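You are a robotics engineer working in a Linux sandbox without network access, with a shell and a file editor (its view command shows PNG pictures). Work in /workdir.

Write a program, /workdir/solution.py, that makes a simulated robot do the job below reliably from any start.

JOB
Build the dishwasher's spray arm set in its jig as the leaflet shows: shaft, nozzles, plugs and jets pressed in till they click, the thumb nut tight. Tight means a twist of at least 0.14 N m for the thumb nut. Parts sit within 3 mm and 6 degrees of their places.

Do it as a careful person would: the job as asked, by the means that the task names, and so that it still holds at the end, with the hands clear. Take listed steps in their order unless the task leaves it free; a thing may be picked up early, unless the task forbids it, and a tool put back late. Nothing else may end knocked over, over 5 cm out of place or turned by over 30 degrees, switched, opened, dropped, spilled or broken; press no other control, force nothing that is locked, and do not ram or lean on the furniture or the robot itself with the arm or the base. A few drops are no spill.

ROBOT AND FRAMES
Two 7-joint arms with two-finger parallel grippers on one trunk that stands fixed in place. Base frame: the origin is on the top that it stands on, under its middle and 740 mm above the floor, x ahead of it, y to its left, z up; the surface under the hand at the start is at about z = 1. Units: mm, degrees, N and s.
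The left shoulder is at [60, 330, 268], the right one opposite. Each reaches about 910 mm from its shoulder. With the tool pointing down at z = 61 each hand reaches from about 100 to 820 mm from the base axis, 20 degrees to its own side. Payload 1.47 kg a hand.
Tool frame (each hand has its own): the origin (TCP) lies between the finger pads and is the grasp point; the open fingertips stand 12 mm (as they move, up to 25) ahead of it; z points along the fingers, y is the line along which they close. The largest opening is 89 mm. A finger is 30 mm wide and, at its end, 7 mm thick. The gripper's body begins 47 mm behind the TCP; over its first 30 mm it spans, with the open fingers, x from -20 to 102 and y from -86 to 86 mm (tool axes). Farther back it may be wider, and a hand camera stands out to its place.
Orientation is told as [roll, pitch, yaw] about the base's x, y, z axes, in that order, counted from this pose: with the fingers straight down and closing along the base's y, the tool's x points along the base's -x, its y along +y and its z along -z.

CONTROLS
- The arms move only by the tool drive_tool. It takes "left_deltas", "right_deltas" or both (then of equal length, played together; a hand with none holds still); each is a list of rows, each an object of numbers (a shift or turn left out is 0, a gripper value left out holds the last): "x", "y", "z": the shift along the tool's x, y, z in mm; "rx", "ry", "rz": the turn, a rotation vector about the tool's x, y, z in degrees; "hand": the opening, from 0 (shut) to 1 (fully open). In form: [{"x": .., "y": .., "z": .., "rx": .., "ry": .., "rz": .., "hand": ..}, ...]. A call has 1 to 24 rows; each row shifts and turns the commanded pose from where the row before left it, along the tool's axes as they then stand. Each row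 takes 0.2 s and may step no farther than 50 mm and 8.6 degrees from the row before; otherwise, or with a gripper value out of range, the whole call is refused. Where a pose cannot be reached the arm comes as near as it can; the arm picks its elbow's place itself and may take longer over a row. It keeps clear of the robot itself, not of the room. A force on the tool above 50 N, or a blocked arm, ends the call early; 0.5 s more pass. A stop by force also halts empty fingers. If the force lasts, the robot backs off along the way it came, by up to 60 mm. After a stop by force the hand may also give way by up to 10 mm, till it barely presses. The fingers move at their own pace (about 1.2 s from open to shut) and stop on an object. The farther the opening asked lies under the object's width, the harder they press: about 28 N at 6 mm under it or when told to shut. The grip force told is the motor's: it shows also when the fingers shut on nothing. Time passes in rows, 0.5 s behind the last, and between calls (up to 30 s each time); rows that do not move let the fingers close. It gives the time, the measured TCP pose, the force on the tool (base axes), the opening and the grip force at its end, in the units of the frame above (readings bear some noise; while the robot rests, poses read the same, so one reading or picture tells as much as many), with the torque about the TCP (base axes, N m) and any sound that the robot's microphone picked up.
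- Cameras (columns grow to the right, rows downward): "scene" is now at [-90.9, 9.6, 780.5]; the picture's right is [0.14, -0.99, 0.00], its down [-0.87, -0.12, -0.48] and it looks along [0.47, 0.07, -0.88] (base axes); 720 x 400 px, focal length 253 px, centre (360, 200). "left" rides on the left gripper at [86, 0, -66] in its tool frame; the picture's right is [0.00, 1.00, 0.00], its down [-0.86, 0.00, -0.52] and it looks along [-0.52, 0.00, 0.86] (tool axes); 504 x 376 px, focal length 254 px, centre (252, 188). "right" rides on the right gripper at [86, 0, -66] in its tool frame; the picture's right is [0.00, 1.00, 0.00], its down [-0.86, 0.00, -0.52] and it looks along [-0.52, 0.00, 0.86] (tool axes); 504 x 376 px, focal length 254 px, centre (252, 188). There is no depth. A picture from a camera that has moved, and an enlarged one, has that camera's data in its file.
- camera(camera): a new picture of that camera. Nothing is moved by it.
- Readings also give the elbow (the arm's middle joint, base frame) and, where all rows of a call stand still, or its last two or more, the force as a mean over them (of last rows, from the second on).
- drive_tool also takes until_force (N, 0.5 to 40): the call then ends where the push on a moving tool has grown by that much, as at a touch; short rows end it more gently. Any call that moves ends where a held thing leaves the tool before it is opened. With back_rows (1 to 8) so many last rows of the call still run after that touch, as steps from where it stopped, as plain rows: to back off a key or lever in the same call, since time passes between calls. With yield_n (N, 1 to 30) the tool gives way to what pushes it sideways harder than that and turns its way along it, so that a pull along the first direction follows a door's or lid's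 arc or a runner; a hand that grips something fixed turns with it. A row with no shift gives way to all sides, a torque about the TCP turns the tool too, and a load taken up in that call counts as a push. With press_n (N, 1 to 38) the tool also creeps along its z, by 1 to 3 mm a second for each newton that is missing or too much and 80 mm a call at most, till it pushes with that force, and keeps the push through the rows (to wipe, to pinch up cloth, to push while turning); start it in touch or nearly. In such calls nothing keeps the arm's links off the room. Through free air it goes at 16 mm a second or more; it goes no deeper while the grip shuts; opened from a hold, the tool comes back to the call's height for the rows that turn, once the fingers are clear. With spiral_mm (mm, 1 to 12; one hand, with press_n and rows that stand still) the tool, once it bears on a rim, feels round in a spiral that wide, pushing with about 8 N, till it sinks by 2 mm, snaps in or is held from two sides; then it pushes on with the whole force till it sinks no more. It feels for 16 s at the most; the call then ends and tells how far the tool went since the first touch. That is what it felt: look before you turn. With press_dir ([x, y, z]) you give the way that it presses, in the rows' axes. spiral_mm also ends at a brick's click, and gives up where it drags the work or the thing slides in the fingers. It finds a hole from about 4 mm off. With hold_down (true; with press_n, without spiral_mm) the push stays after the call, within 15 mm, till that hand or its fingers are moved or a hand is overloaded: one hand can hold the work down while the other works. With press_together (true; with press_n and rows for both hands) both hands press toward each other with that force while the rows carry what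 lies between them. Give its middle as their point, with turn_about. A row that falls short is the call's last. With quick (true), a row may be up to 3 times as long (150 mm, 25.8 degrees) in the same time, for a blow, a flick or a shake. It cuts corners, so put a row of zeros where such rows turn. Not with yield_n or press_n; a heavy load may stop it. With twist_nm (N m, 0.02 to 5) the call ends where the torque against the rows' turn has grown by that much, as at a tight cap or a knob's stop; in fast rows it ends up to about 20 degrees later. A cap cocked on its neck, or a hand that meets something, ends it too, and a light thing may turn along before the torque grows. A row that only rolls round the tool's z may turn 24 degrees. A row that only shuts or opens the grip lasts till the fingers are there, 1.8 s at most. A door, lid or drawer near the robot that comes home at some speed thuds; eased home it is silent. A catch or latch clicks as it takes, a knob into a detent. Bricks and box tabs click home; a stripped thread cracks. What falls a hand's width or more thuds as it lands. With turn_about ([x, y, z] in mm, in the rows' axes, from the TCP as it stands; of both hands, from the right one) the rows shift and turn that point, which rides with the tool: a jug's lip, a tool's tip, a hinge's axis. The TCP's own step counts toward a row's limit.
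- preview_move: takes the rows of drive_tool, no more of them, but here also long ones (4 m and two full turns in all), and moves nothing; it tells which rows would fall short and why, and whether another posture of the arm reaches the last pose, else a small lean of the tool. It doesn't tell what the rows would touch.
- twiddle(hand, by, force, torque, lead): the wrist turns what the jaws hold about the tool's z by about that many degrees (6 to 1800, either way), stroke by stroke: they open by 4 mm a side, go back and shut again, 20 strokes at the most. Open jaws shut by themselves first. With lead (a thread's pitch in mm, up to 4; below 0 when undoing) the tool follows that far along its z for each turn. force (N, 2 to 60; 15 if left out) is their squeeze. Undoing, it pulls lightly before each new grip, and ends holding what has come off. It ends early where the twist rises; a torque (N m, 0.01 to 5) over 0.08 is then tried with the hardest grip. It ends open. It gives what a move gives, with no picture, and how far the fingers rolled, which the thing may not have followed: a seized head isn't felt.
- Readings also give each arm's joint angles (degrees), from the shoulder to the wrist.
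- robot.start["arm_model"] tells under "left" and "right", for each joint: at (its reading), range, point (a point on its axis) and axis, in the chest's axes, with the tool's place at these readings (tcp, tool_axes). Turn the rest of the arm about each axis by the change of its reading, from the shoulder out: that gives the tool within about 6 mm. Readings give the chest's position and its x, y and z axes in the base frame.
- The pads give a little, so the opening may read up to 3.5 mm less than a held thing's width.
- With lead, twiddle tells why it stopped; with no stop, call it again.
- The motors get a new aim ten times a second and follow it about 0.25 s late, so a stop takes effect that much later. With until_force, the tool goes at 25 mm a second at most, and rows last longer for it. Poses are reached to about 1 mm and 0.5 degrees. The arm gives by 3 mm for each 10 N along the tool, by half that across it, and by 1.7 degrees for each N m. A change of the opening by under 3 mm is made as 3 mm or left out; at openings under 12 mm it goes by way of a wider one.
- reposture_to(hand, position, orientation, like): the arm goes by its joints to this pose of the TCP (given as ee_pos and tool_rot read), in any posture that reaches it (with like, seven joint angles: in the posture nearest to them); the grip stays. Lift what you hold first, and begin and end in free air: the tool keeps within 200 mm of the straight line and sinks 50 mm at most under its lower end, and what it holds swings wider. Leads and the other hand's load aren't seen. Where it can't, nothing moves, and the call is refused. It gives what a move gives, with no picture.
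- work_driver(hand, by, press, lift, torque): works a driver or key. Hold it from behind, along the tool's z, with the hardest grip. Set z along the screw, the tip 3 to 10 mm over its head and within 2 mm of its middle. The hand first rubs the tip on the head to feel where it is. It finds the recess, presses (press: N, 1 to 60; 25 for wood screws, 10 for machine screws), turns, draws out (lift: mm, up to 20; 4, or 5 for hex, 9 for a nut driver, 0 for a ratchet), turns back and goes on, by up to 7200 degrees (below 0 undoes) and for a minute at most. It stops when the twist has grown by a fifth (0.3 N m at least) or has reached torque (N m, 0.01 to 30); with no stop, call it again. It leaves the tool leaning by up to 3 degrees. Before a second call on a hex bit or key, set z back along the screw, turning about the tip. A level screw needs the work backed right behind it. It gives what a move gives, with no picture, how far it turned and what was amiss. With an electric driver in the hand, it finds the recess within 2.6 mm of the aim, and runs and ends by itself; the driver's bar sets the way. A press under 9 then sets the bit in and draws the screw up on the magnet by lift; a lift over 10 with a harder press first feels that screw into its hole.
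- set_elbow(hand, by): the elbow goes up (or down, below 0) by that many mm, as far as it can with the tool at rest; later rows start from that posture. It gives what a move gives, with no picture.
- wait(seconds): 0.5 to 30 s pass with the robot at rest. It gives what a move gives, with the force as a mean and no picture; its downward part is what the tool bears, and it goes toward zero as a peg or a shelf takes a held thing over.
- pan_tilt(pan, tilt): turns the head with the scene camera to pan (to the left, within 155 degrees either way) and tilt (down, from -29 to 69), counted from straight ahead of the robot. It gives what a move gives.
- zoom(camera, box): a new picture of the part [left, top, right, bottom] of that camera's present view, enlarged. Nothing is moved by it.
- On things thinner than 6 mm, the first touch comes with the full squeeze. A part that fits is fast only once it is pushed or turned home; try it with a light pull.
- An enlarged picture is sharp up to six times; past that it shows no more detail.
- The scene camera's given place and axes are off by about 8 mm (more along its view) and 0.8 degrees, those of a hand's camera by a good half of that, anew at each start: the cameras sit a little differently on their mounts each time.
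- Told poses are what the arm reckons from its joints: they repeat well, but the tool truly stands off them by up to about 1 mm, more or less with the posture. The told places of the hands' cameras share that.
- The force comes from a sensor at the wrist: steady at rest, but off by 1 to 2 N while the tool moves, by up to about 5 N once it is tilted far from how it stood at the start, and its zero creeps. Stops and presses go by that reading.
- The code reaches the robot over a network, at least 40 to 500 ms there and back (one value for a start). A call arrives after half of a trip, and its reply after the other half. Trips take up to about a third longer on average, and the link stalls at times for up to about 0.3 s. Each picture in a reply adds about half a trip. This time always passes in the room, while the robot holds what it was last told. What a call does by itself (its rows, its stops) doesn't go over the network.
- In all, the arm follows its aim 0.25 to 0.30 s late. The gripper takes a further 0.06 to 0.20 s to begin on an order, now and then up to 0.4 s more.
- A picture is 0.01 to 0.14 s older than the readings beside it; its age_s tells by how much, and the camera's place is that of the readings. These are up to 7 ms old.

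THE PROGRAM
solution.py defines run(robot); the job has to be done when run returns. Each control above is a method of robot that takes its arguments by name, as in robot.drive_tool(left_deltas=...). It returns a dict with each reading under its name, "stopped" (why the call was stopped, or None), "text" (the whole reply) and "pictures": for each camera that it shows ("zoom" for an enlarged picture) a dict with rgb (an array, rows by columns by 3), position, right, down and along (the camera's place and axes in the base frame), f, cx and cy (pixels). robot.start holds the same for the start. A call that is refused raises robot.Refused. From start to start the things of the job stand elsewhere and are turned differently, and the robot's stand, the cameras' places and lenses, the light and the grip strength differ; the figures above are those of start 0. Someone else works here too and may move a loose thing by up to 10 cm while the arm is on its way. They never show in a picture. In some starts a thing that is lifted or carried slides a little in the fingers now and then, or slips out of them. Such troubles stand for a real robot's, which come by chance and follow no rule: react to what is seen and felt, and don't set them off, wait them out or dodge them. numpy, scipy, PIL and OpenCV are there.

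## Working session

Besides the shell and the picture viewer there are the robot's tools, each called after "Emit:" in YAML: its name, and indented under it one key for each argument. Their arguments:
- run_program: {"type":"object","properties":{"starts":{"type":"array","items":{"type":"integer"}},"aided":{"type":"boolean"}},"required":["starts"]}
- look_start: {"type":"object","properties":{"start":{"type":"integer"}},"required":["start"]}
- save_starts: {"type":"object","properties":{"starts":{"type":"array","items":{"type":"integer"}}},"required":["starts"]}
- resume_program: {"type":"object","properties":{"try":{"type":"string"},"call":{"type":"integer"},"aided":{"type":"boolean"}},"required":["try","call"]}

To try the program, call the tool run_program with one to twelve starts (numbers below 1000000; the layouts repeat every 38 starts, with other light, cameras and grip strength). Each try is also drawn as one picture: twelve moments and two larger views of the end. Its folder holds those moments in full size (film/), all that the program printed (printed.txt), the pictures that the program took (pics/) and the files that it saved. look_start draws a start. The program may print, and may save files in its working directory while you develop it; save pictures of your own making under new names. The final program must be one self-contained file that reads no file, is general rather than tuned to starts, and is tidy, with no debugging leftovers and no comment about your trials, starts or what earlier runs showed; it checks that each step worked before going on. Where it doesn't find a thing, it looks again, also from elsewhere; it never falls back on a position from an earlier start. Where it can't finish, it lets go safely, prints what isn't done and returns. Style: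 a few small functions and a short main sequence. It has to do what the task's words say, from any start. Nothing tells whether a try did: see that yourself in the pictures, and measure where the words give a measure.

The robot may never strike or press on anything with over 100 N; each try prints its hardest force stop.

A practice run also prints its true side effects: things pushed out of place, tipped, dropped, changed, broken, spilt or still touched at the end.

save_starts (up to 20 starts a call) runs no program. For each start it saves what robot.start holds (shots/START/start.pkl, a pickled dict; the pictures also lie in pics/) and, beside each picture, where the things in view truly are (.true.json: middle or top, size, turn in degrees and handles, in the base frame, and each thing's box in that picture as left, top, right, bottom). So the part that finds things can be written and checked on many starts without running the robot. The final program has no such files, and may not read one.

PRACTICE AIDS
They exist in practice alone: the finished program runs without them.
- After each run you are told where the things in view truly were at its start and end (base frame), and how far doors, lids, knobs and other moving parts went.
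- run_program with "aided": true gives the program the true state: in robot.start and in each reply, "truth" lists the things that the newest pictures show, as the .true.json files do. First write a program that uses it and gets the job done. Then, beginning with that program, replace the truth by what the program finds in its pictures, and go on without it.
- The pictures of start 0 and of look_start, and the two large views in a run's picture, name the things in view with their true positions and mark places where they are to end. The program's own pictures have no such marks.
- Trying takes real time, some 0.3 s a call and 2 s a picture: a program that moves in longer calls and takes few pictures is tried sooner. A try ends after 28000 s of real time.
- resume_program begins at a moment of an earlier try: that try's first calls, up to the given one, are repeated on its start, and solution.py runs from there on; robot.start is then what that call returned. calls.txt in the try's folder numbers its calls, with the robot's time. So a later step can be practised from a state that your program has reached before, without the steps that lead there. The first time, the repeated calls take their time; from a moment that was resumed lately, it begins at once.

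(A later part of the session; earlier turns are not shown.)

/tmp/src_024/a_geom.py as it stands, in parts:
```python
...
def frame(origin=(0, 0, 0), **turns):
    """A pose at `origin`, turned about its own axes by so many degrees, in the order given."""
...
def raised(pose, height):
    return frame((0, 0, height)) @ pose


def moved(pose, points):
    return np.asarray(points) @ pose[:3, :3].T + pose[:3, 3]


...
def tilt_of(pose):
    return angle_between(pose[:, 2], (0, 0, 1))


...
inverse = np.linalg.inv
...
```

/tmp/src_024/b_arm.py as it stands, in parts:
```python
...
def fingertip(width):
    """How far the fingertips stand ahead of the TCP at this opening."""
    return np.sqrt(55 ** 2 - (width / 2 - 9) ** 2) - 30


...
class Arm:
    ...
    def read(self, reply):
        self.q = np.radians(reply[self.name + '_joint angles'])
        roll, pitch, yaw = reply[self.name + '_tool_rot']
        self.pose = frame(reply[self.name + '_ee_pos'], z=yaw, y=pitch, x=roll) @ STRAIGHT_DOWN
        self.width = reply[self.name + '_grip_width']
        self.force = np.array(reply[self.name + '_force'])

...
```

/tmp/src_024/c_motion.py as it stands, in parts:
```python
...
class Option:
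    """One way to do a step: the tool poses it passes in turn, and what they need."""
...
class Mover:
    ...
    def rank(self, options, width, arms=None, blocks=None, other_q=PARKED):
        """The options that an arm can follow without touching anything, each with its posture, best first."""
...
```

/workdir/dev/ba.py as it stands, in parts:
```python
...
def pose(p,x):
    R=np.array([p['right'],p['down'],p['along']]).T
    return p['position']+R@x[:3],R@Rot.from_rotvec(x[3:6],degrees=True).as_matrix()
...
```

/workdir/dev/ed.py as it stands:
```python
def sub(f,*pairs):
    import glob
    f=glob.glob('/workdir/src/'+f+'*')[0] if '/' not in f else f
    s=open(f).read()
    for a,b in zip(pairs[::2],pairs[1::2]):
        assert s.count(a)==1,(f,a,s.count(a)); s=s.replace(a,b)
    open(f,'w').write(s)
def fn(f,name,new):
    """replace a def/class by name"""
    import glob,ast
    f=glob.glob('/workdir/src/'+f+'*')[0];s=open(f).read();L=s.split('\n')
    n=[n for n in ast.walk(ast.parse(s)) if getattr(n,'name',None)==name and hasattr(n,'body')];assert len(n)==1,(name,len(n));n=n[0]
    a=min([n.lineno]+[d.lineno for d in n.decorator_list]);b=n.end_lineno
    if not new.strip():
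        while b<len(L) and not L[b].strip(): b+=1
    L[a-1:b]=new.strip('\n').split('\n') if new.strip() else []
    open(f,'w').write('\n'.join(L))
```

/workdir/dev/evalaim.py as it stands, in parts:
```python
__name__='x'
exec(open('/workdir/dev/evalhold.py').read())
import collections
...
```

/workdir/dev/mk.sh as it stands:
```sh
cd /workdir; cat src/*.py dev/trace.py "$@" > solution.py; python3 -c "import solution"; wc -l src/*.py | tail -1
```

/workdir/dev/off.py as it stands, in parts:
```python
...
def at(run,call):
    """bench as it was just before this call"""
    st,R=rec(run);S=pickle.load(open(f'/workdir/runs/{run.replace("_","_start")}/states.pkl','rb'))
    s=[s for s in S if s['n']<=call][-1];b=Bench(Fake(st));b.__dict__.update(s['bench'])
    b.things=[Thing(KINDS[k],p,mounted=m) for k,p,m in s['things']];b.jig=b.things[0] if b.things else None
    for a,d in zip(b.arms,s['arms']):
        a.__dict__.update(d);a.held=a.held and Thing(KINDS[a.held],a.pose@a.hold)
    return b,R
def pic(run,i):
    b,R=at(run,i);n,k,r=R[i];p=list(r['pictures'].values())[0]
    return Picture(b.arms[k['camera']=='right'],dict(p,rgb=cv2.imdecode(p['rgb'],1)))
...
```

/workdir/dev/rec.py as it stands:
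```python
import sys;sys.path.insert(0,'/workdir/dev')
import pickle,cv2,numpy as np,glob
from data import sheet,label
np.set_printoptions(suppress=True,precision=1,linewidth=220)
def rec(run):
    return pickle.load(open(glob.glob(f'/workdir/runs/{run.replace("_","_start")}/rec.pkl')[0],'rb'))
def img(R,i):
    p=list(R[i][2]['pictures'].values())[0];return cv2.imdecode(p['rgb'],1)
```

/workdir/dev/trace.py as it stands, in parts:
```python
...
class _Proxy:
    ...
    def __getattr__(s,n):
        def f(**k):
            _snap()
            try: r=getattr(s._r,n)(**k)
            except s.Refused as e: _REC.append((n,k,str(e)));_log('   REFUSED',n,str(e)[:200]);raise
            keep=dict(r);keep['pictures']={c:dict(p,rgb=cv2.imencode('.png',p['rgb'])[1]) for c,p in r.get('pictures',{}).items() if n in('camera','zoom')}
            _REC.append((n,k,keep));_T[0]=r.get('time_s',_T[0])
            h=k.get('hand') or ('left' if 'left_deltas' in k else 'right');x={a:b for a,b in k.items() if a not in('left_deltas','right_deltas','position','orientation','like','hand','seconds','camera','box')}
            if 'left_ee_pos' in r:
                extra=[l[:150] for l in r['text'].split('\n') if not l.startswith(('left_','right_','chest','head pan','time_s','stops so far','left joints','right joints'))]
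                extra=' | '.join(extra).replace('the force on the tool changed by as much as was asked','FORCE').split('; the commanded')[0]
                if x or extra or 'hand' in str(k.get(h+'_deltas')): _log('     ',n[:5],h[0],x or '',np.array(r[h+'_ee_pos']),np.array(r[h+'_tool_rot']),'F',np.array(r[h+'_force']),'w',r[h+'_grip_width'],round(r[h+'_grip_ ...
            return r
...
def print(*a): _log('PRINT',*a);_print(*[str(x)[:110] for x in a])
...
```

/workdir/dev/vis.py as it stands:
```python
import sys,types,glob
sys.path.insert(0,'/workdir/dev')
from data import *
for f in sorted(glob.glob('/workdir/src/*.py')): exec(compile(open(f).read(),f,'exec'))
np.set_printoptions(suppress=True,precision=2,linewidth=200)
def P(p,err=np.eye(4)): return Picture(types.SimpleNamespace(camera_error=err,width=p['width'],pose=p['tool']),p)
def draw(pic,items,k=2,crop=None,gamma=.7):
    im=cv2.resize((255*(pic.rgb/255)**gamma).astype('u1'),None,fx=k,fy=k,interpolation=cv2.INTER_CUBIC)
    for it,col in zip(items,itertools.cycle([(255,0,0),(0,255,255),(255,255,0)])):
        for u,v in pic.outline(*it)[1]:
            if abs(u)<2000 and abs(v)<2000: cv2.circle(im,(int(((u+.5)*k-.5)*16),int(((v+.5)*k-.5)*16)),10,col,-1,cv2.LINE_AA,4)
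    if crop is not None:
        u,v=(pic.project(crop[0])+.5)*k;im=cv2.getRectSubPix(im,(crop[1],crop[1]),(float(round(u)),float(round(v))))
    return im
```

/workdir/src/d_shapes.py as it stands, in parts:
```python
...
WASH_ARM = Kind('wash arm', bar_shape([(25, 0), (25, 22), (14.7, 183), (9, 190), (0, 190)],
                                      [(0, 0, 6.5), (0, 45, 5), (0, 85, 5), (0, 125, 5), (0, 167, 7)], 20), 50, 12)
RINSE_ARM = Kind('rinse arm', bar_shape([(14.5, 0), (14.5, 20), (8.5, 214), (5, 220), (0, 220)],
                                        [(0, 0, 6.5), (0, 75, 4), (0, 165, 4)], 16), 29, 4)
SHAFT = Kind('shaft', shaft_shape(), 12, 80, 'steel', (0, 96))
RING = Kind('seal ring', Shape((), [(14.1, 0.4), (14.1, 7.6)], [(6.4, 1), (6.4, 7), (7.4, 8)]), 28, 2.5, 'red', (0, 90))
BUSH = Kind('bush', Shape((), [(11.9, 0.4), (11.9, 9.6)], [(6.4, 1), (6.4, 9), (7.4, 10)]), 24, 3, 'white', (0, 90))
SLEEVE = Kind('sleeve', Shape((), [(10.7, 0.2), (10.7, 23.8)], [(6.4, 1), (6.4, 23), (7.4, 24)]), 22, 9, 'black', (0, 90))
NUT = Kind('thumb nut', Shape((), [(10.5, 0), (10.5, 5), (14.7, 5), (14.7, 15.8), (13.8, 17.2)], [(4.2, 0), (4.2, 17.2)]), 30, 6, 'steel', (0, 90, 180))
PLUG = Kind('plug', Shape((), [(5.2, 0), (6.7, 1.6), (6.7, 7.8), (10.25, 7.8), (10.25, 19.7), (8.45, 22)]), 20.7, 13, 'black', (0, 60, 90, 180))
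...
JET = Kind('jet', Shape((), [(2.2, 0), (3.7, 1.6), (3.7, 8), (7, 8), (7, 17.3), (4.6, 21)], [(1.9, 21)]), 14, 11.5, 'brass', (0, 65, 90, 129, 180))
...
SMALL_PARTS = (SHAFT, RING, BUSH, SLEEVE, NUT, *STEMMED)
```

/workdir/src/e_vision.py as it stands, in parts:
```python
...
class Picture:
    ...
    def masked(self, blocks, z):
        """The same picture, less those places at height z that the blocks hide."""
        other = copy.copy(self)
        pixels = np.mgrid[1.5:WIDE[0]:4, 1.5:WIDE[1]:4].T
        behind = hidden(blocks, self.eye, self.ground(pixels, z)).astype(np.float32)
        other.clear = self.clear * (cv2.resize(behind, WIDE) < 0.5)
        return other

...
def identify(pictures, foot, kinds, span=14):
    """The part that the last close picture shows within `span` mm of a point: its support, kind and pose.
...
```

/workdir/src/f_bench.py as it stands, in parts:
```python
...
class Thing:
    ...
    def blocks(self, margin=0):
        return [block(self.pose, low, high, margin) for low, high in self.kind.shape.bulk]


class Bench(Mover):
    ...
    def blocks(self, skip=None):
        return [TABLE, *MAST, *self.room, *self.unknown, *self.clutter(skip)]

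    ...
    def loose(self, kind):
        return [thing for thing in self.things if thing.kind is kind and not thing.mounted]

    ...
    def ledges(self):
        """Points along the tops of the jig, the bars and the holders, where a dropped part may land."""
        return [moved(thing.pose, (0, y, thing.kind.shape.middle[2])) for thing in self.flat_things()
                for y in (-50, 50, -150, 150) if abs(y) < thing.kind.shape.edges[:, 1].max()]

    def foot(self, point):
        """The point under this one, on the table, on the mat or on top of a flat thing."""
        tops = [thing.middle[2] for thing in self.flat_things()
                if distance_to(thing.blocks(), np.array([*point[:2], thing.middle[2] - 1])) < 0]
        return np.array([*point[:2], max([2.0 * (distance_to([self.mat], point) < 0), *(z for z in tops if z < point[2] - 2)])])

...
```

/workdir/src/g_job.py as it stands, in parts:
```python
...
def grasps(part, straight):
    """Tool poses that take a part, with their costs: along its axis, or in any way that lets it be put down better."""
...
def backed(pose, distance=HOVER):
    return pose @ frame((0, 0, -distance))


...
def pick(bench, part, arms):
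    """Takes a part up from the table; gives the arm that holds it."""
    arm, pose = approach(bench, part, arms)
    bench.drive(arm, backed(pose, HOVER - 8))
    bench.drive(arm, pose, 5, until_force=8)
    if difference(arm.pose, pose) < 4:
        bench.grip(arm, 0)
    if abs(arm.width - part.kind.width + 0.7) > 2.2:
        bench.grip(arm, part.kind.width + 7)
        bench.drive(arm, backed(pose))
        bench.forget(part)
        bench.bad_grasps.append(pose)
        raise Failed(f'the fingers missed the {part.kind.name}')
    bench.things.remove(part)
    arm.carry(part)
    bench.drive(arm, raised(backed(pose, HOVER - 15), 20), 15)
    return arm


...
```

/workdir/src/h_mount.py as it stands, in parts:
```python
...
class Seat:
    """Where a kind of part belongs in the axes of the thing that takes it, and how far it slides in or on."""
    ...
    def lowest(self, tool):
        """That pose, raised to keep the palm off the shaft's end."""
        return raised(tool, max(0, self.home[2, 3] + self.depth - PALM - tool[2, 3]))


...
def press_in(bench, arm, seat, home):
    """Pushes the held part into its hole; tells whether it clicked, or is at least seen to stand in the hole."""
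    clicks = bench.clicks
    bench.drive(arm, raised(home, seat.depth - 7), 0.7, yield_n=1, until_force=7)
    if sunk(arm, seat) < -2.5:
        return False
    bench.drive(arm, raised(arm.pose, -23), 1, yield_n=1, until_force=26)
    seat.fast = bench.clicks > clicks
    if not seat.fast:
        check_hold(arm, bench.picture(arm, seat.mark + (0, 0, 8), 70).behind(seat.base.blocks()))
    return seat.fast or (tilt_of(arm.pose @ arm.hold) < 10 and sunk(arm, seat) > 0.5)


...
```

```bash
cd /workdir && cat > /tmp/d.py <<'EOF'
__name__='x'
exec(open('/workdir/dev/evalhold.py').read())
np.set_printoptions(precision=1)
for run in sys.argv[1:]:
    st,R=rec(run);o=[]
    for j,(n,k,r) in enumerate(R):
        if k.get('until_force')==26:
            h='left' if 'left_deltas' in k else 'right';i=h=='right'
            A=[at(run,j+d)[0].arms[i] for d in (-1,0,1)];f=lambda a,b:((b.pose-a.pose)[:3,3]@a.pose[:3,:3])
            F=np.array(r[h+'_force'])@A[1].pose[:3,:3]
            o.append(f"{A[1].held.kind.name[:2]} {f(A[0],A[1])}{f(A[1],A[2])} F{F[:2].round()} {'' if 'snap' in str(r.get('heard')) else 'NOCLICK'}")
    print(run,' '.join('; '.join(o).replace('[ ','[').split()))
EOF
python /tmp/d.py 024_0 024_2 024_13 024_15 024_18 024_24 023_0 023_1 023_18
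```

```text
024_0 sh [0.9 0.3 10. ][4.4 -0.3 10.6] F[-3. -1.] NOCLICK
024_2 sh [0. -0.4 10.3][-1.6 -0.4 17.3] F[0. 1.]
024_13 sh [0.1 0.4 10.9][0.3 -0.3 12.2] F[2. 1.] ; pl [-0.1 -0.3 10.4][-0.1 -0.3 5.4] F[1. 0.] ; pl [-0.3 -0.5 8.7][0.6 -0.8 1.4] F[-0. 0.] ; no [-0.2 -0.3 5.3][-0.7 0.1 9. ] F[-0. 1.] ; no [0.4 -0.4 5.5][-0.1 0.2 9. ] F[-3. 1.] ; no [0.8 0.4 4.8][-1.3 0.2 9.8] F[-0. 1.] ; no [0.1 0.2 5.2][-0.2 0.1 10.3] F[2. -0.] ; no [-0.2 -0. 5.5][-0.3 -0. 8.8] F[-0. 1.] ; no [0.4 -0.1 5. ][0.5 0.2 9.4] F[1. -0.] ; je [0.2 -0.1 9.1][-0.8 0.4 3.4] F[-2. -0.] ; je [0. 0.2 9.3][0. -0.2 5. ] F[1. -1.] ; je [0.1 0.3 9.4][-0.5 -0.7 4.7] F[-1. -1.] ; je [0.5 0.4 10. ][-0.1 -0.4 4.4] F[-0. -1.]
024_15 sh [-1.9 -0.3 10.5][1.8 1.1 11.4] F[1. -1.] ; pl [-0.1 -0.1 10.1][-0.3 0.2 2.3] F[-1. 0.] ; pl [1.2 -1.9 9.9][0.7 0.4 2.6] F[-0. -1.] ; no [-0.1 -0.3 4.2][0.1 -0. 7.7] F[0. 1.] ; no [-0. 0.2 5.8][0.5 -0.8 8.6] F[0. 1.] ; no [0. 0.6 4.7][0.3 -0.5 7.2] F[-1. 1.] ; no [-0.7 1.5 4.4][0.5 -0.5 9.9] F[1. -1.] ; no [0.4 -0.4 4.6][0.3 -0.1 10.1] F[0. -0.] ; no [-1.1 0.2 2.9][-0.7 0.2 7.7] F[3. -0.] ; je [-0.1 -1.1 5.3][-0.6 0.1 9.3] F[1. -1.] ; je [-0.4 -0.2 9.2][-1. 0.8 4. ] F[-1. 1.] ; je [-0. -0.4 9.4][0.2 -0.2 4.3] F[0. -1.] ; je [0.9 -0.5 8.7][0.1 0.3 4.5] F[-0. 0.]
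024_18 sh [-0.4 -0.2 9.3][-0.9 0.1 12.2] F[-0. 3.] ; pl [-1.6 -0.2 10. ][-0.2 0.1 5. ] F[-1. -0.] ; pl [0.2 -0.8 10.1][-0. 0.2 1.5] F[-0. 0.] ; no [-0. -0.2 3.6][-0.6 0.6 8. ] F[-1. 1.] ; no [0.2 0.5 5.9][0.1 -0.2 9.5] F[0. -1.] ; no [-0.1 -0.2 5.1][-0.6 -0.2 9.3] F[-1. 1.] ; no [0.3 -0.3 5. ][-0.5 -0. 8.5] F[-2. -1.] ; no [0.2 -0.2 4.7][-0.2 -0. 10.1] F[2. -0.] ; no [0.2 -0.3 5.1][-0.8 -0.1 9.7] F[1. 0.] ; je [0.4 0.1 9.3][-0.9 0.1 4.3] F[-2. 0.] ; je [-5.8 0.9 7.6][-0.5 0.5 3.2] F[-0. 2.] NOCLICK; je [4.5 6.6 10. ][0. 0.7 2.3] F[-1. 1.] NOCLICK; je [-0. -1.2 5.5][-1.6 -0.3 8.1] F[3. 5.] ; je [-0.2 0.1 4.3][-2.3 0.3 8.9] F[-2. -0.]
024_24 sh [0.2 0.5 11.6][0.1 0.3 12.5] F[2. -2.]
023_0 
023_1 
023_18 
```

```bash
cd /workdir && python - <<'EOF'
import sys;sys.path.insert(0,'/workdir/dev')
from ed import *
sub('h_','1, yield_n=1, until_force=26','1, yield_n=2.5, until_force=26')
EOF
cat > /tmp/e.py <<'EOF'
exec(open('/workdir/dev/off.py').read())
# smoke: ledge search on recorded pictures, grasps for bars, come_down options
b,R=at('024_18',466)
print(np.array(b.ledges()).round().tolist())
for n in (466,468,470,502,511,513,517,456):
    b,R=at('024_18',n);p=pic('024_18',n);ledge=np.array([370,30,111.8])
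    known = [each for thing in b.things if thing.kind in SMALL_PARTS for each in thing.blocks(1)]
    for k in (JET,PLUG,BUSH,NUT,SLEEVE):
        t=time.time();s,_,pose=identify([p.masked(known,ledge[2])],ledge,[k],60)
        if s>.25: m=moved(pose,k.shape.middle);print(n,k.name,round(s,2),m,round(tilt_of(pose)),b.foot(m)[2],round(time.time()-t,1))
for run,n,k in (('024_24',179,WASH_ARM),('024_13',386,RINSE_ARM),('024_24',179,RINSE_ARM)):
    b,R=at(run,n);part=b.loose(k)[0]
    for straight,room in ((True,14),(True,7),(False,14),(False,7)):
        t=time.time();options=[Option([backed(pose), backed(pose, 25), pose], cost) for pose,cost in grasps(part,straight)]
        r=b.rank(options,k.width+room,None,b.blocks(part))
        print(run,k.name,straight,room,len(r),[(o.arm.name,round(o.cost,1),(inverse(part.pose)@o.poses[2])[:3,2:].T.round(2).tolist()) for o in r[:1]],round(time.time()-t,1))
b,R=at('024_2',118);shaft=[t for t in b.things if t.kind is SHAFT][0]
for k,h in ((RING,20),(BUSH,98),(WASH_ARM,38)):
    seat=Seat(k,shaft,(0,0,h),123-h);tool=frame((0, 0, seat.kind.shape.height + fingertip(18)), x=180)
    poses = [seat.home @ frame(z=turn) @ tool for turn in range(0, 360, 30)]
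    print(k.name,[(o.arm.name,round(o.cost,1),o.poses[1][2,3].round()) for o in b.rank([Option([raised(pose, seat.depth + 15), seat.lowest(pose)]) for pose in poses], 18)][:3])
EOF
python /tmp/e.py; sh dev/mk.sh
```

```text
[[370.0, 129.0, 14.0], [370.0, 229.0, 14.0], [370.0, 29.0, 14.0], [370.0, 329.0, 14.0], [330.0, 500.0, 18.0], [430.0, 500.0, 18.0], [328.0, -213.0, 18.0], [428.0, -213.0, 18.0], [370.0, 129.0, 72.0], [370.0, 229.0, 72.0], [370.0, 29.0, 72.0], [370.0, 329.0, 72.0], [370.0, 129.0, 112.0], [370.0, 229.0, 112.0], [370.0, 29.0, 112.0], [370.0, 329.0, 112.0]]
466 jet 0.46 [370.7  21.4 119.2] 65 111.8351936069956 0.6
466 sleeve 0.3 [360.4 -26.6 122.5] 90 111.8351936069956 0.2
468 jet 0.61 [370.1  15.7 122. ] 30 111.8351936069956 0.6
468 bush 0.41 [350.8  31.3 123.7] 89 13.835193606995603 0.2
468 thumb nut 0.31 [354.3  -1.5 126.5] 89 71.8351936069956 0.2
470 jet 0.57 [372.1  17.3 122. ] 31 111.8351936069956 0.7
470 plug 0.27 [378.   19.4 122. ] 90 111.8351936069956 0.5
470 sleeve 0.27 [378.7 -27.7 122.5] 90 111.8351936069956 0.2
502 jet 0.77 [364.2   8.6 122.3] 0 111.84153463013881 0.6
511 jet 0.6 [360.6  26.2 118.8] 90 111.84153463013881 0.6
511 sleeve 0.29 [377.9 -27.3 122.5] 90 111.84153463013881 0.2
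513 jet 0.69 [359.7  26.1 118.8] 90 111.84153463013881 0.6
513 bush 0.44 [387.6  -2.5 123.7] 88 71.84153463013881 0.2
513 thumb nut 0.29 [349.7 -10.2 126.5] 90 13.84153463013881 0.2
517 jet 0.29 [371.  34. 122.] 30 111.84153463013881 0.6
517 plug 0.28 [393.8  16.6 122.3] 60 13.84153463013881 0.5
517 bush 0.26 [399.4  -1.2 123.7] 91 13.84153463013881 0.2
456 jet 0.39 [370.   70.8 119.2] 65 111.83206475437034 0.6
456 plug 0.26 [368.6  -6.3 123.9] 30 111.83206475437034 0.5
456 bush 0.28 [384.6 -13.9 123.7] 91 13.832064754370336 0.2
456 thumb nut 0.25 [369.3 -12.9 126.5] 90 111.83206475437034 0.2
024_24 wash arm True 14 0 [] 0.1
024_24 wash arm True 7 0 [] 0.1
024_24 wash arm False 14 159 [('left', np.float64(3.3), [[-0.1, 0.21, -0.97], [1.8, -3.66, 29.37]])] 1.4
024_24 wash arm False 7 240 [('left', np.float64(2.9), [[-0.1, 0.21, -0.97], [1.8, -3.66, 29.37]])] 1.3
024_13 rinse arm True 14 0 [] 0.1
024_13 rinse arm True 7 0 [] 0.1
024_13 rinse arm False 14 599 [('left', np.float64(3.1), [[-0.21, -0.0, -0.98], [4.1, 0.0, 30.89]])] 2.4
024_13 rinse arm False 7 718 [('left', np.float64(2.5), [[-0.1, -0.0, -0.99], [2.06, 0.0, 28.68]])] 2.4
024_24 rinse arm True 14 0 [] 0.1
024_24 rinse arm True 7 0 [] 0.1
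024_24 rinse arm False 14 1223 [('left', np.float64(2.1), [[-0.1, 0.0, -0.99], [2.06, -0.0, 28.68]])] 2.6
024_24 rinse arm False 7 1281 [('left', np.float64(1.6), [[-0.1, 0.0, -0.99], [2.06, -0.0, 28.68]])] 2.7
seal ring [('left', np.float64(2.3), np.float64(94.0)), ('left', np.float64(2.4), np.float64(94.0)), ('left', np.float64(2.4), np.float64(94.0))]
bush [('left', np.float64(2.0), np.float64(147.0)), ('left', np.float64(2.0), np.float64(147.0)), ('left', np.float64(2.0), np.float64(147.0))]
wash arm [('left', np.float64(2.3), np.float64(97.0)), ('left', np.float64(2.4), np.float64(97.0)), ('left', np.float64(2.4), np.float64(97.0))]
 1444 total
```

Emit:
run_program:
  starts: [0,2,18,24,35,6,30,8,9,7,21,27]
  aided: true

```text
start 0: the program ran to its end; ended at 1306 s after 570 calls; force stops 0; side effects: none; picture: runs/025_start0/film.png
truly, at the start (base frame, mm): seal ring middle [529.0, -311.0, 6.0], turned 58.0 degrees; bearing bush middle [518.0, 10.0, 7.0], turned 95.0 degrees; bearing bush middle [251.0, -132.0, 7.0], turned 85.0 degrees; spacer sleeve middle [159.0, -113.0, 12.0], turned -77.0 degrees; wash arm middle [274.0, 103.0, 12.0], turned -88.0 degrees; rinse arm middle [461.0, 132.0, 10.0], turned -94.0 degrees; arm shaft middle [494.0, -186.0, 64.0], turned 48.0 degrees; flush plug middle [498.0, 498.0, 13.0], turned -82.0 degrees; flush plug middle [541.0, 553.0, 13.0], turned 170.0 degrees; wash nozzle middle [303.0, 355.0, 13.0], turned -81.0 degrees; wash nozzle middle [518.0, 351.0, 13.0], turned 98.0 degrees; wash nozzle middle [305.0, 521.0, 13.0], turned -53.0 degrees; wash nozzle middle [603.0, 411.0, 11.0], turned 142.0 degrees; rinse jet middle [440.0, -124.0, 13.0], turned 57.0 degrees; rinse jet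 middle [399.0, -172.0, 13.0], turned -16.0 degrees; rinse jet middle [548.0, -122.0, 11.0], turned 82.0 degrees
truly, at the end (base frame, mm): bearing bush middle [370.0, 130.0, 117.0], turned -169.0 degrees; spacer sleeve middle [370.0, 130.0, 84.0], turned -1.0 degrees; wash arm middle [370.0, 131.0, 62.0], turned -90.0 degrees; rinse arm middle [370.0, 130.0, 104.0], turned -90.0 degrees; arm shaft middle [370.0, 130.0, 76.0], turned 90.0 degrees; flush plug middle [370.0, -36.0, 75.0], turned -158.0 degrees; flush plug middle [371.0, 298.0, 75.0], turned 88.0 degrees; wash nozzle middle [370.0, 86.0, 75.0], turned -20.0 degrees; wash nozzle middle [370.0, 176.0, 75.0], turned 19.0 degrees; wash nozzle middle [371.0, 256.0, 75.0], turned -151.0 degrees; wash nozzle middle [370.0, 46.0, 75.0], turned 81.0 degrees; wash nozzle middle [370.0, 6.0, 75.0], turned -175.0 degrees; wash nozzle middle [370.0, 216.0, 75.0], turned 81.0 degrees; rinse jet middle [370.0, 205.0, 115.0], turned 59.0 degrees; rinse jet middle [371.0, 295.0, 115.0], turned 98.0 degrees; thumb nut middle [370.0, 130.0, 132.0], turned -100.0 degrees
Setback: the nozzle slipped out of the fingers
Setback: the nozzle is not in its seat
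real 2449 cpu 170 calls 570

start 2: the program ran to its end; ended at 1341 s after 574 calls; force stops 0; side effects: none; picture: runs/025_start2/film.png
truly, at the start (base frame, mm): seal ring middle [218.0, -20.0, 6.0], turned -76.0 degrees; bearing bush middle [622.0, 51.0, 5.0], turned -67.0 degrees; bearing bush middle [462.0, -116.0, 7.0], turned -53.0 degrees; spacer sleeve middle [272.0, 24.0, 14.0], turned 100.0 degrees; wash arm middle [284.0, 303.0, 12.0], turned -90.0 degrees; rinse arm middle [471.0, 343.0, 10.0], turned 92.0 degrees; arm shaft middle [133.0, 209.0, 62.0], turned 111.0 degrees; flush plug middle [297.0, 619.0, 13.0], turned 63.0 degrees; flush plug middle [134.0, 568.0, 11.0], turned -113.0 degrees; wash nozzle middle [134.0, 492.0, 11.0], turned -142.0 degrees; wash nozzle middle [195.0, 557.0, 11.0], turned 61.0 degrees; wash nozzle middle [225.0, 431.0, 13.0], turned -48.0 degrees; wash nozzle middle [348.0, 794.0, 8.0], turned 173.0 degrees; wash nozzle middle [265.0, 582.0, 13.0], turned 113.0 degrees; wash nozzle middle [534.0, 634.0, 13.0], turned -134.0 degrees; rinse jet middle [191.0, -44.0, 7.0], turned -100.0 degrees
truly, at the end (base frame, mm): bearing bush middle [369.0, 330.0, 117.0], turned -52.0 degrees; spacer sleeve middle [369.0, 330.0, 84.0], turned -156.0 degrees; wash arm middle [370.0, 331.0, 62.0], turned -90.0 degrees; rinse arm middle [370.0, 329.0, 104.0], turned 90.0 degrees; arm shaft middle [370.0, 330.0, 76.0], turned 180.0 degrees; flush plug middle [368.0, 498.0, 75.0], turned -7.0 degrees; wash nozzle middle [369.0, 456.0, 75.0], turned -149.0 degrees; rinse jet middle [370.0, 404.0, 115.0], turned -83.0 degrees; thumb nut middle [370.0, 330.0, 132.0], turned -42.0 degrees
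real 2539 cpu 174 calls 574

start 18: the program ran to its end; ended at 1526 s after 658 calls; force stops 0; side effects: none; picture: runs/025_start18/film.png
truly, at the start (base frame, mm): seal ring middle [635.0, -173.0, 4.0], turned -78.0 degrees; bearing bush middle [148.0, -236.0, 5.0], turned 130.0 degrees; bearing bush middle [443.0, -127.0, 7.0], turned -89.0 degrees; spacer sleeve middle [238.0, -163.0, 14.0], turned 136.0 degrees; wash arm middle [266.0, 160.0, 12.0], turned 95.0 degrees; rinse arm middle [468.0, 214.0, 10.0], turned 90.0 degrees; arm shaft middle [591.0, -91.0, 62.0], turned 29.0 degrees; flush plug middle [172.0, 393.0, 11.0], turned 125.0 degrees; wash nozzle middle [613.0, 431.0, 11.0], turned -165.0 degrees; wash nozzle middle [515.0, 610.0, 11.0], turned -177.0 degrees; wash nozzle middle [518.0, 533.0, 13.0], turned 145.0 degrees; wash nozzle middle [337.0, 601.0, 13.0], turned -142.0 degrees; wash nozzle middle [399.0, 593.0, 13.0], turned 146.0 degrees; rinse jet middle [446.0, -64.0, 13.0], turned 178.0 degrees; rinse jet middle [324.0, -103.0, 13.0], turned -35.0 degrees; thumb nut middle [527.0, -87.0, 11.0], turned -72.0 degrees
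truly, at the end (base frame, mm): bearing bush middle [370.0, 180.0, 117.0], turned -157.0 degrees; spacer sleeve middle [370.0, 180.0, 84.0], turned -143.0 degrees; wash arm middle [371.0, 181.0, 62.0], turned 90.0 degrees; rinse arm middle [370.0, 180.0, 104.0], turned 90.0 degrees; arm shaft middle [370.0, 180.0, 76.0], turned -1.0 degrees; wash nozzle middle [370.0, 136.0, 75.0], turned 56.0 degrees; wash nozzle middle [371.0, 226.0, 75.0], turned 141.0 degrees; thumb nut middle [370.0, 180.0, 132.0], turned 54.0 degrees
Setback: the fingers missed the plug
Setback: the plug did not find its way in
Setback: the nozzle is not in its seat
Setback: the nozzle did not find its way in
real 2801 cpu 198 calls 658

start 24: the program ran to its end; ended at 680 s after 338 calls; force stops 0; side effects: none; picture: runs/025_start24/film.png
truly, at the start (base frame, mm): seal ring middle [320.0, -266.0, 6.0], turned -125.0 degrees; bearing bush middle [625.0, -270.0, 5.0], turned -16.0 degrees; bearing bush middle [486.0, -301.0, 7.0], turned -137.0 degrees; spacer sleeve middle [623.0, -349.0, 12.0], turned -19.0 degrees; wash arm middle [131.0, -61.0, 10.0], turned -88.0 degrees; rinse arm middle [443.0, 15.0, 10.0], turned -89.0 degrees; arm shaft middle [280.0, -168.0, 64.0], turned 86.0 degrees; flush plug middle [274.0, 159.0, 13.0], turned -100.0 degrees; flush plug middle [252.0, 288.0, 13.0], turned 96.0 degrees; wash nozzle middle [539.0, 283.0, 13.0], turned 65.0 degrees; rinse jet middle [426.0, -400.0, 7.0], turned 63.0 degrees; rinse jet middle [555.0, -335.0, 11.0], turned -35.0 degrees; rinse jet middle [570.0, -253.0, 11.0], turned 32.0 degrees; thumb nut middle [384.0, -284.0, 11.0], turned -34.0 degrees; spray arm jig middle [369.0, 30.0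, 55.0], turned -90.0 degrees; leaflet middle [646.0, 30.0, 133.0], turned -90.0 degrees
truly, at the end (base frame, mm): spacer sleeve middle [623.0, -349.0, 12.0], turned -19.0 degrees; wash arm middle [135.0, -66.0, 10.0], turned -86.0 degrees; rinse arm middle [443.0, 15.0, 10.0], turned -89.0 degrees; arm shaft middle [369.0, 30.0, 76.0], turned 90.0 degrees; flush plug middle [274.0, 159.0, 13.0], turned -100.0 degrees; flush plug middle [252.0, 288.0, 13.0], turned 96.0 degrees; rinse jet middle [426.0, -400.0, 7.0], turned 63.0 degrees; thumb nut middle [384.0, -284.0, 11.0], turned -34.0 degrees
Setback: the wash arm slipped out of the fingers
Setback: no wash arm was found
Not done: the wash arm and the parts after it are not mounted
real 1557 cpu 339 calls 338

start 35: the program ran to its end; ended at 1071 s after 535 calls; force stops 0; side effects: none; picture: runs/025_start35/film.png
truly, at the start (base frame, mm): seal ring middle [131.0, 63.0, 4.0], turned -10.0 degrees; bearing bush middle [151.0, 11.0, 5.0], turned 62.0 degrees; bearing bush middle [157.0, 303.0, 5.0], turned 105.0 degrees; spacer sleeve middle [228.0, 102.0, 14.0], turned 85.0 degrees; wash arm middle [261.0, 330.0, 12.0], turned -90.0 degrees; rinse arm middle [505.0, 390.0, 10.0], turned -89.0 degrees; arm shaft middle [337.0, 19.0, 64.0], turned -113.0 degrees; flush plug middle [219.0, 557.0, 13.0], turned -172.0 degrees; flush plug middle [137.0, 726.0, 11.0], turned 90.0 degrees; wash nozzle middle [85.0, 608.0, 11.0], turned 130.0 degrees; wash nozzle middle [410.0, 723.0, 13.0], turned -26.0 degrees; wash nozzle middle [269.0, 566.0, 13.0], turned -140.0 degrees; wash nozzle middle [177.0, 752.0, 11.0], turned 129.0 degrees; wash nozzle middle [342.0, 782.0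, 11.0], turned -129.0 degrees; wash nozzle middle [143.0, 425.0, 11.0], turned -146.0 degrees; rinse jet middle [442.0, 167.0, 13.0], turned 64.0 degrees
truly, at the end (base frame, mm): bearing bush middle [369.0, 330.0, 117.0], turned 78.0 degrees; spacer sleeve middle [369.0, 330.0, 84.0], turned 130.0 degrees; wash arm middle [370.0, 330.0, 62.0], turned -90.0 degrees; rinse arm middle [370.0, 329.0, 104.0], turned -90.0 degrees; arm shaft middle [370.0, 330.0, 76.0], turned 1.0 degrees; flush plug middle [370.0, 163.0, 75.0], turned 113.0 degrees; flush plug middle [371.0, 497.0, 75.0], turned 75.0 degrees; wash nozzle middle [370.0, 415.0, 75.0], turned 86.0 degrees; wash nozzle middle [370.0, 455.0, 75.0], turned 85.0 degrees; rinse jet middle [370.0, 254.0, 115.0], turned 60.0 degrees; rinse jet middle [370.0, 404.0, 115.0], turned 142.0 degrees; rinse jet middle [370.0, 164.0, 115.0], turned 143.0 degrees; thumb nut middle [370.0, 330.0, 132.0], turned -176.0 degrees
real 2240 cpu 176 calls 535

start 6: the program ran to its end; ended at 1322 s after 593 calls; force stops 0; side effects: none; picture: runs/025_start6/film.png
truly, at the start (base frame, mm): seal ring middle [352.0, -264.0, 6.0], turned 131.0 degrees; bearing bush middle [448.0, -302.0, 7.0], turned -86.0 degrees; bearing bush middle [203.0, -75.0, 6.0], turned -127.0 degrees; spacer sleeve middle [173.0, 29.0, 12.0], turned -1.0 degrees; wash arm middle [261.0, 30.0, 12.0], turned -90.0 degrees; rinse arm middle [444.0, 31.0, 10.0], turned -91.0 degrees; arm shaft middle [629.0, -350.0, 62.0], turned 157.0 degrees; flush plug middle [449.0, 290.0, 13.0], turned -16.0 degrees; flush plug middle [334.0, 282.0, 13.0], turned 154.0 degrees; wash nozzle middle [517.0, 110.0, 13.0], turned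 -173.0 degrees; wash nozzle middle [185.0, 208.0, 11.0], turned -74.0 degrees; wash nozzle middle [165.0, -8.0, 11.0], turned 43.0 degrees; wash nozzle middle [467.0, 448.0, 13.0], turned -74.0 degrees; wash nozzle middle [505.0, 186.0, 13.0], turned 40.0 degrees; wash nozzle middle [259.0, 433.0, 13.0], turned 35.0 degrees; rinse jet middle [254.0, -389.0, 13.0], turned 52.0 degrees
truly, at the end (base frame, mm): seal ring middle [370.0, 30.0, 38.0], turned 153.0 degrees; bearing bush middle [370.0, 30.0, 117.0], turned -39.0 degrees; spacer sleeve middle [369.0, 30.0, 84.0], turned 16.0 degrees; wash arm middle [370.0, 29.0, 62.0], turned -90.0 degrees; rinse arm middle [370.0, 30.0, 104.0], turned 90.0 degrees; arm shaft middle [370.0, 30.0, 76.0], turned -180.0 degrees; flush plug middle [370.0, 196.0, 75.0], turned -45.0 degrees; flush plug middle [371.0, -138.0, 75.0], turned 153.0 degrees; wash nozzle middle [370.0, 74.0, 75.0], turned -129.0 degrees; wash nozzle middle [370.0, 114.0, 75.0], turned -103.0 degrees; wash nozzle middle [371.0, -56.0, 75.0], turned 87.0 degrees; wash nozzle middle [370.0, -16.0, 75.0], turned 42.0 degrees; rinse jet middle [370.0, 105.0, 115.0], turned -98.0 degrees; rinse jet middle [371.0, -135.0, 115.0], turned -135.0 degrees; rinse jet middle [370.0, -45.0, 115.0], turned -100.0 degrees; rinse jet middle [369.0, 195.0, 115.0], turned 11.0 degrees
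Setback: the fingers missed the rinse arm
Setback: the fingers missed the rinse arm
Setback: the rinse arm slipped out of the fingers
Setback: no arm reaches there
Setback: the bush slipped out of the fingers
real 2607 cpu 205 calls 593

start 30: the program ran to its end; ended at 1389 s after 607 calls; force stops 0; side effects: none; picture: runs/025_start30/film.png
truly, at the start (base frame, mm): seal ring middle [223.0, -248.0, 6.0], turned 60.0 degrees; bearing bush middle [139.0, 5.0, 5.0], turned -154.0 degrees; bearing bush middle [358.0, -352.0, 7.0], turned 120.0 degrees; spacer sleeve middle [453.0, -298.0, 14.0], turned -61.0 degrees; wash arm middle [226.0, 0.0, 12.0], turned -91.0 degrees; rinse arm middle [443.0, -35.0, 10.0], turned -93.0 degrees; arm shaft middle [334.0, -304.0, 64.0], turned -176.0 degrees; flush plug middle [512.0, 306.0, 11.0], turned 117.0 degrees; flush plug middle [382.0, 430.0, 11.0], turned 77.0 degrees; wash nozzle middle [99.0, 141.0, 11.0], turned 153.0 degrees; wash nozzle middle [240.0, 411.0, 11.0], turned 103.0 degrees; wash nozzle middle [386.0, 12.0, 13.0], turned 36.0 degrees; wash nozzle middle [486.0, 374.0, 13.0], turned -99.0 degrees; wash nozzle middle [454.0, 235.0, 13.0], turned -21.0 degrees; rinse jet middle [550.0, -420.0, 11.0], turned 65.0 degrees; rinse jet middle [34.0, -216.0, 11.0], turned 175.0 degrees
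truly, at the end (base frame, mm): bearing bush middle [320.0, -20.0, 117.0], turned 151.0 degrees; spacer sleeve middle [320.0, -20.0, 84.0], turned 17.0 degrees; wash arm middle [320.0, -19.0, 62.0], turned -90.0 degrees; rinse arm middle [320.0, -20.0, 104.0], turned -90.0 degrees; arm shaft middle [320.0, -20.0, 76.0], turned -92.0 degrees; flush plug middle [320.0, -186.0, 75.0], turned 60.0 degrees; flush plug middle [320.0, 148.0, 75.0], turned 33.0 degrees; wash nozzle middle [320.0, 66.0, 75.0], turned 32.0 degrees; wash nozzle middle [320.0, 26.0, 75.0], turned 81.0 degrees; wash nozzle middle [320.0, 106.0, 75.0], turned 167.0 degrees; wash nozzle middle [320.0, -104.0, 75.0], turned -5.0 degrees; rinse jet middle [321.0, 55.0, 115.0], turned 156.0 degrees; rinse jet middle [320.0, -185.0, 115.0], turned 0.0 degrees; thumb nut middle [320.0, -20.0, 132.0], turned 114.0 degrees
Setback: the nozzle is not in its seat
Setback: no arm reaches there
real 2580 cpu 177 calls 607

start 8: the program ran to its end; ended at 1440 s after 672 calls; force stops 0; side effects: none; picture: runs/025_start8/film.png
truly, at the start (base frame, mm): seal ring middle [455.0, -417.0, 6.0], turned 32.0 degrees; bearing bush middle [635.0, -233.0, 5.0], turned 35.0 degrees; bearing bush middle [449.0, -291.0, 7.0], turned -22.0 degrees; spacer sleeve middle [177.0, -217.0, 12.0], turned -10.0 degrees; wash arm middle [267.0, 49.0, 12.0], turned -87.0 degrees; rinse arm middle [478.0, 56.0, 10.0], turned 81.0 degrees; arm shaft middle [271.0, -226.0, 64.0], turned 108.0 degrees; flush plug middle [475.0, 330.0, 12.0], turned 88.0 degrees; flush plug middle [594.0, 323.0, 11.0], turned -177.0 degrees; wash nozzle middle [196.0, 331.0, 11.0], turned -23.0 degrees; wash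 nozzle middle [286.0, 431.0, 13.0], turned -174.0 degrees; wash nozzle middle [128.0, 244.0, 11.0], turned -170.0 degrees; wash nozzle middle [599.0, 363.0, 11.0], turned -9.0 degrees; wash nozzle middle [572.0, 446.0, 11.0], turned -65.0 degrees; wash nozzle middle [524.0, 322.0, 13.0], turned -5.0 degrees; rinse jet middle [601.0, -297.0, 11.0], turned 158.0 degrees
truly, at the end (base frame, mm): bearing bush middle [370.0, 31.0, 117.0], turned -174.0 degrees; spacer sleeve middle [370.0, 30.0, 84.0], turned -73.0 degrees; wash arm middle [371.0, 29.0, 62.0], turned -90.0 degrees; rinse arm middle [370.0, 29.0, 104.0], turned 90.0 degrees; arm shaft middle [370.0, 30.0, 76.0], turned 91.0 degrees; flush plug middle [371.0, 196.0, 75.0], turned 53.0 degrees; flush plug middle [370.0, -138.0, 75.0], turned 167.0 degrees; wash nozzle middle [370.0, -96.0, 75.0], turned 112.0 degrees; wash nozzle middle [371.0, 114.0, 75.0], turned -39.0 degrees; wash nozzle middle [371.0, 154.0, 75.0], turned -109.0 degrees; wash nozzle middle [371.0, -16.0, 75.0], turned -67.0 degrees; rinse jet middle [371.0, 104.0, 115.0], turned 153.0 degrees; thumb nut middle [370.0, 30.0, 132.0], turned 50.0 degrees
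Setback: the plug is not where it was seen, or out of reach
Setback: no arm reaches there
Setback: the fingers missed the jet
real 2716 cpu 201 calls 672

start 9: the program ran to its end; ended at 1138 s after 537 calls; force stops 0; side effects: none; picture: runs/025_start9/film.png
truly, at the start (base frame, mm): seal ring middle [510.0, -346.0, 4.0], turned -170.0 degrees; bearing bush middle [391.0, -310.0, 7.0], turned 113.0 degrees; spacer sleeve middle [315.0, -259.0, 14.0], turned -18.0 degrees; wash arm middle [173.0, -16.0, 12.0], turned -91.0 degrees; rinse arm middle [396.0, 63.0, 10.0], turned -89.0 degrees; arm shaft middle [514.0, -229.0, 62.0], turned 142.0 degrees; flush plug middle [466.0, 349.0, 11.0], turned -133.0 degrees; flush plug middle [324.0, 284.0, 13.0], turned -128.0 degrees; wash nozzle middle [94.0, 217.0, 11.0], turned -156.0 degrees; wash nozzle middle [132.0, 249.0, 13.0], turned 143.0 degrees; wash nozzle middle [348.0, 241.0, 13.0], turned -180.0 degrees; wash nozzle middle [219.0, 446.0, 13.0], turned 87.0 degrees; rinse jet middle [342.0, -107.0, 13.0], turned -155.0 degrees; rinse jet middle [414.0, -182.0, 13.0], turned 23.0 degrees; rinse jet middle [529.0, -292.0, 7.0], turned -7.0 degrees; rinse jet middle [116.0, -71.0, 13.0], turned -77.0 degrees
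truly, at the end (base frame, mm): bearing bush middle [70.0, 27.0, 5.0], turned -180.0 degrees; spacer sleeve middle [315.0, -259.0, 14.0], turned -18.0 degrees; wash arm middle [269.0, 30.0, 62.0], turned -90.0 degrees; rinse arm middle [400.0, 64.0, 10.0], turned -86.0 degrees; arm shaft middle [270.0, 30.0, 76.0], turned -180.0 degrees; flush plug middle [270.0, 197.0, 75.0], turned 166.0 degrees; flush plug middle [269.0, -137.0, 75.0], turned -156.0 degrees; wash nozzle middle [269.0, -55.0, 75.0], turned -171.0 degrees; wash nozzle middle [269.0, -95.0, 75.0], turned 96.0 degrees; wash nozzle middle [270.0, 74.0, 76.0], turned -164.0 degrees; wash nozzle middle [379.0, -22.0, 10.0], turned 99.0 degrees; wash nozzle middle [269.0, -15.0, 75.0], turned 151.0 degrees; wash nozzle middle [269.0, 115.0, 75.0], turned -18.0 degrees; rinse jet middle [342.0, -107.0, 13.0], turned -155.0 degrees; rinse jet middle [414.0, -182.0, 13.0], turned 23.0 degrees; rinse jet middle [529.0, -292.0, 7.0], turned -7.0 degrees
Setback: the bush is not where it was seen, or out of reach
Setback: the nozzle did not find its way in
Setback: the fingers missed the nozzle
Setback: the nozzle is not where it was seen, or out of reach
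Setback: the nozzle is not where it was seen, or out of reach
Setback: the nozzle is not where it was seen, or out of reach
Setback: the nozzle is not where it was seen, or out of reach
Setback: the nozzle is not where it was seen, or out of reach
Setback: the nozzle is not where it was seen, or out of reach
Setback: the nozzle is not where it was seen, or out of reach
Setback: the nozzle is not where it was seen, or out of reach
Setback: the nozzle is not where it was seen, or out of reach
Setback: the nozzle is not where it was seen, or out of reach
Setback: the nozzle is not where it was seen, or out of reach
Setback: the nozzle is not where it was seen, or out of reach
Setback: the nozzle is not where it was seen, or out of reach
Setback: the nozzle is not where it was seen, or out of reach
Setback: the nozzle is not where it was seen, or out of reach
Setback: the nozzle is not where it was seen, or out of reach
Not done: the nozzle and the parts after it are not mounted
real 2129 cpu 289 calls 537

start 7: the program ran to its end; ended at 1166 s after 585 calls; force stops 0; side effects: none; picture: runs/025_start7/film.png
truly, at the start (base frame, mm): seal ring middle [197.0, -73.0, 4.0], turned -86.0 degrees; bearing bush middle [338.0, -347.0, 7.0], turned -152.0 degrees; bearing bush middle [522.0, -335.0, 7.0], turned 174.0 degrees; spacer sleeve middle [446.0, -347.0, 14.0], turned -35.0 degrees; wash arm middle [278.0, -101.0, 12.0], turned -93.0 degrees; rinse arm middle [471.0, -80.0, 10.0], turned -93.0 degrees; arm shaft middle [641.0, -369.0, 62.0], turned 103.0 degrees; flush plug middle [403.0, 374.0, 11.0], turned 71.0 degrees; flush plug middle [236.0, 159.0, 13.0], turned -118.0 degrees; wash nozzle middle [469.0, 166.0, 10.0], turned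 70.0 degrees; wash nozzle middle [499.0, 188.0, 13.0], turned -61.0 degrees; wash nozzle middle [197.0, 262.0, 11.0], turned -158.0 degrees; wash nozzle middle [155.0, 217.0, 11.0], turned -154.0 degrees; wash nozzle middle [144.0, -50.0, 11.0], turned 139.0 degrees; wash nozzle middle [568.0, 196.0, 11.0], turned -163.0 degrees; rinse jet middle [206.0, -299.0, 11.0], turned -68.0 degrees
truly, at the end (base frame, mm): seal ring middle [370.0, -70.0, 38.0], turned -125.0 degrees; bearing bush middle [370.0, -70.0, 117.0], turned -77.0 degrees; spacer sleeve middle [370.0, -70.0, 84.0], turned 40.0 degrees; wash arm middle [370.0, -71.0, 62.0], turned -90.0 degrees; rinse arm middle [370.0, -70.0, 104.0], turned -90.0 degrees; arm shaft middle [370.0, -70.0, 76.0], turned -179.0 degrees; flush plug middle [370.0, 96.0, 75.0], turned -4.0 degrees; flush plug middle [371.0, -238.0, 75.0], turned -161.0 degrees; wash nozzle middle [370.0, 55.0, 75.0], turned -106.0 degrees; wash nozzle middle [371.0, -116.0, 75.0], turned -137.0 degrees; wash nozzle middle [370.0, 14.0, 75.0], turned 117.0 degrees; wash nozzle middle [371.0, -156.0, 75.0], turned -178.0 degrees; rinse jet middle [370.0, 95.0, 115.0], turned -120.0 degrees; rinse jet middle [371.0, -145.0, 115.0], turned -64.0 degrees; rinse jet middle [370.0, 5.0, 115.0], turned 61.0 degrees; rinse jet middle [371.0, -235.0, 115.0], turned -157.0 degrees
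real 2396 cpu 184 calls 585

start 21: the program ran to its end; ended at 1112 s after 534 calls; force stops 0; side effects: none; picture: runs/025_start21/film.png
truly, at the start (base frame, mm): seal ring middle [292.0, -269.0, 6.0], turned -134.0 degrees; bearing bush middle [501.0, -363.0, 7.0], turned -106.0 degrees; bearing bush middle [675.0, -322.0, 5.0], turned 9.0 degrees; spacer sleeve middle [245.0, -358.0, 14.0], turned 114.0 degrees; wash arm middle [281.0, -1.0, 12.0], turned -91.0 degrees; rinse arm middle [467.0, -88.0, 10.0], turned -89.0 degrees; arm shaft middle [315.0, -375.0, 64.0], turned 158.0 degrees; flush plug middle [574.0, 212.0, 11.0], turned 175.0 degrees; flush plug middle [519.0, 261.0, 13.0], turned -68.0 degrees; wash nozzle middle [379.0, 333.0, 13.0], turned 55.0 degrees; wash nozzle middle [165.0, 314.0, 11.0], turned -100.0 degrees; wash nozzle middle [90.0, -84.0, 11.0], turned -145.0 degrees; wash nozzle middle [249.0, 283.0, 13.0], turned 109.0 degrees; rinse jet middle [508.0, -407.0, 13.0], turned 3.0 degrees; rinse jet middle [502.0, -454.0, 13.0], turned -101.0 degrees; rinse jet middle [417.0, -327.0, 13.0], turned -156.0 degrees
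truly, at the end (base frame, mm): bearing bush middle [370.0, -70.0, 117.0], turned 161.0 degrees; spacer sleeve middle [370.0, -70.0, 84.0], turned 99.0 degrees; wash arm middle [370.0, -70.0, 62.0], turned -90.0 degrees; rinse arm middle [370.0, -70.0, 104.0], turned -90.0 degrees; arm shaft middle [370.0, -70.0, 76.0], turned -179.0 degrees; wash nozzle middle [370.0, -155.0, 75.0], turned 36.0 degrees; wash nozzle middle [370.0, 55.0, 75.0], turned -10.0 degrees; wash nozzle middle [370.0, -115.0, 75.0], turned 133.0 degrees; wash nozzle middle [370.0, -25.0, 75.0], turned -117.0 degrees; wash nozzle middle [370.0, 15.0, 75.0], turned 93.0 degrees; rinse jet middle [370.0, 5.0, 115.0], turned 32.0 degrees; thumb nut middle [370.0, -70.0, 132.0], turned -108.0 degrees
real 2335 cpu 173 calls 534

start 27: the program ran to its end; ended at 430 s after 176 calls; force stops 0; side effects: none; picture: runs/025_start27/film.png
truly, at the start (base frame, mm): seal ring middle [519.0, -437.0, 6.0], turned -21.0 degrees; bearing bush middle [209.0, -141.0, 7.0], turned -9.0 degrees; bearing bush middle [568.0, -387.0, 5.0], turned -173.0 degrees; spacer sleeve middle [499.0, -320.0, 14.0], turned 89.0 degrees; wash arm middle [277.0, 28.0, 12.0], turned -90.0 degrees; rinse arm middle [464.0, -7.0, 10.0], turned -87.0 degrees; arm shaft middle [147.0, -205.0, 62.0], turned -17.0 degrees; flush plug middle [426.0, 247.0, 13.0], turned 11.0 degrees; flush plug middle [126.0, 243.0, 11.0], turned -177.0 degrees; wash nozzle middle [206.0, 221.0, 11.0], turned -131.0 degrees; wash nozzle middle [517.0, 198.0, 13.0], turned -32.0 degrees; wash nozzle middle [558.0, 312.0, 11.0], turned 17.0 degrees; wash nozzle middle [523.0, 18.0, 13.0], turned -6.0 degrees; wash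 nozzle middle [428.0, 415.0, 13.0], turned -122.0 degrees; wash nozzle middle [358.0, 419.0, 13.0], turned 98.0 degrees; rinse jet middle [405.0, -242.0, 13.0], turned 19.0 degrees
truly, at the end (base frame, mm): seal ring middle [519.0, -437.0, 6.0], turned -21.0 degrees; bearing bush middle [209.0, -141.0, 7.0], turned -9.0 degrees; bearing bush middle [568.0, -387.0, 5.0], turned -173.0 degrees; spacer sleeve middle [499.0, -320.0, 14.0], turned 89.0 degrees; wash arm middle [277.0, 28.0, 12.0], turned -90.0 degrees; rinse arm middle [464.0, -7.0, 10.0], turned -87.0 degrees; arm shaft middle [369.0, 30.0, 76.0], turned -179.0 degrees; flush plug middle [426.0, 247.0, 13.0], turned 11.0 degrees; flush plug middle [126.0, 243.0, 11.0], turned -177.0 degrees; wash nozzle middle [206.0, 221.0, 11.0], turned -131.0 degrees; wash nozzle middle [558.0, 312.0, 11.0], turned 17.0 degrees; wash nozzle middle [523.0, 18.0, 13.0], turned -6.0 degrees; wash nozzle middle [428.0, 415.0, 13.0], turned -122.0 degrees; wash nozzle middle [358.0, 419.0, 13.0], turned 98.0 degrees; rinse jet middle [405.0, -242.0, 13.0], turned 19.0 degrees; rinse jet middle [270.0, -278.0, 13.0], turned 54.0 degrees
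Setback: the seal ring is not where it was seen, or out of reach
Setback: the seal ring is not where it was seen, or out of reach
Setback: the seal ring is not where it was seen, or out of reach
Setback: the seal ring is not where it was seen, or out of reach
Setback: the seal ring is not where it was seen, or out of reach
Setback: the seal ring is not where it was seen, or out of reach
Setback: the seal ring is not where it was seen, or out of reach
Setback: the seal ring is not where it was seen, or out of reach
Setback: the seal ring is not where it was seen, or out of reach
Setback: the seal ring is not where it was seen, or out of reach
Setback: the seal ring is not where it was seen, or out of reach
Setback: the seal ring is not where it was seen, or out of reach
Setback: the seal ring is not where it was seen, or out of reach
Setback: the seal ring is not where it was seen, or out of reach
Setback: the seal ring is not where it was seen, or out of reach
Setback: the seal ring is not where it was seen, or out of reach
Not done: the seal ring and the parts after it are not mounted
real 1177 cpu 267 calls 176
```

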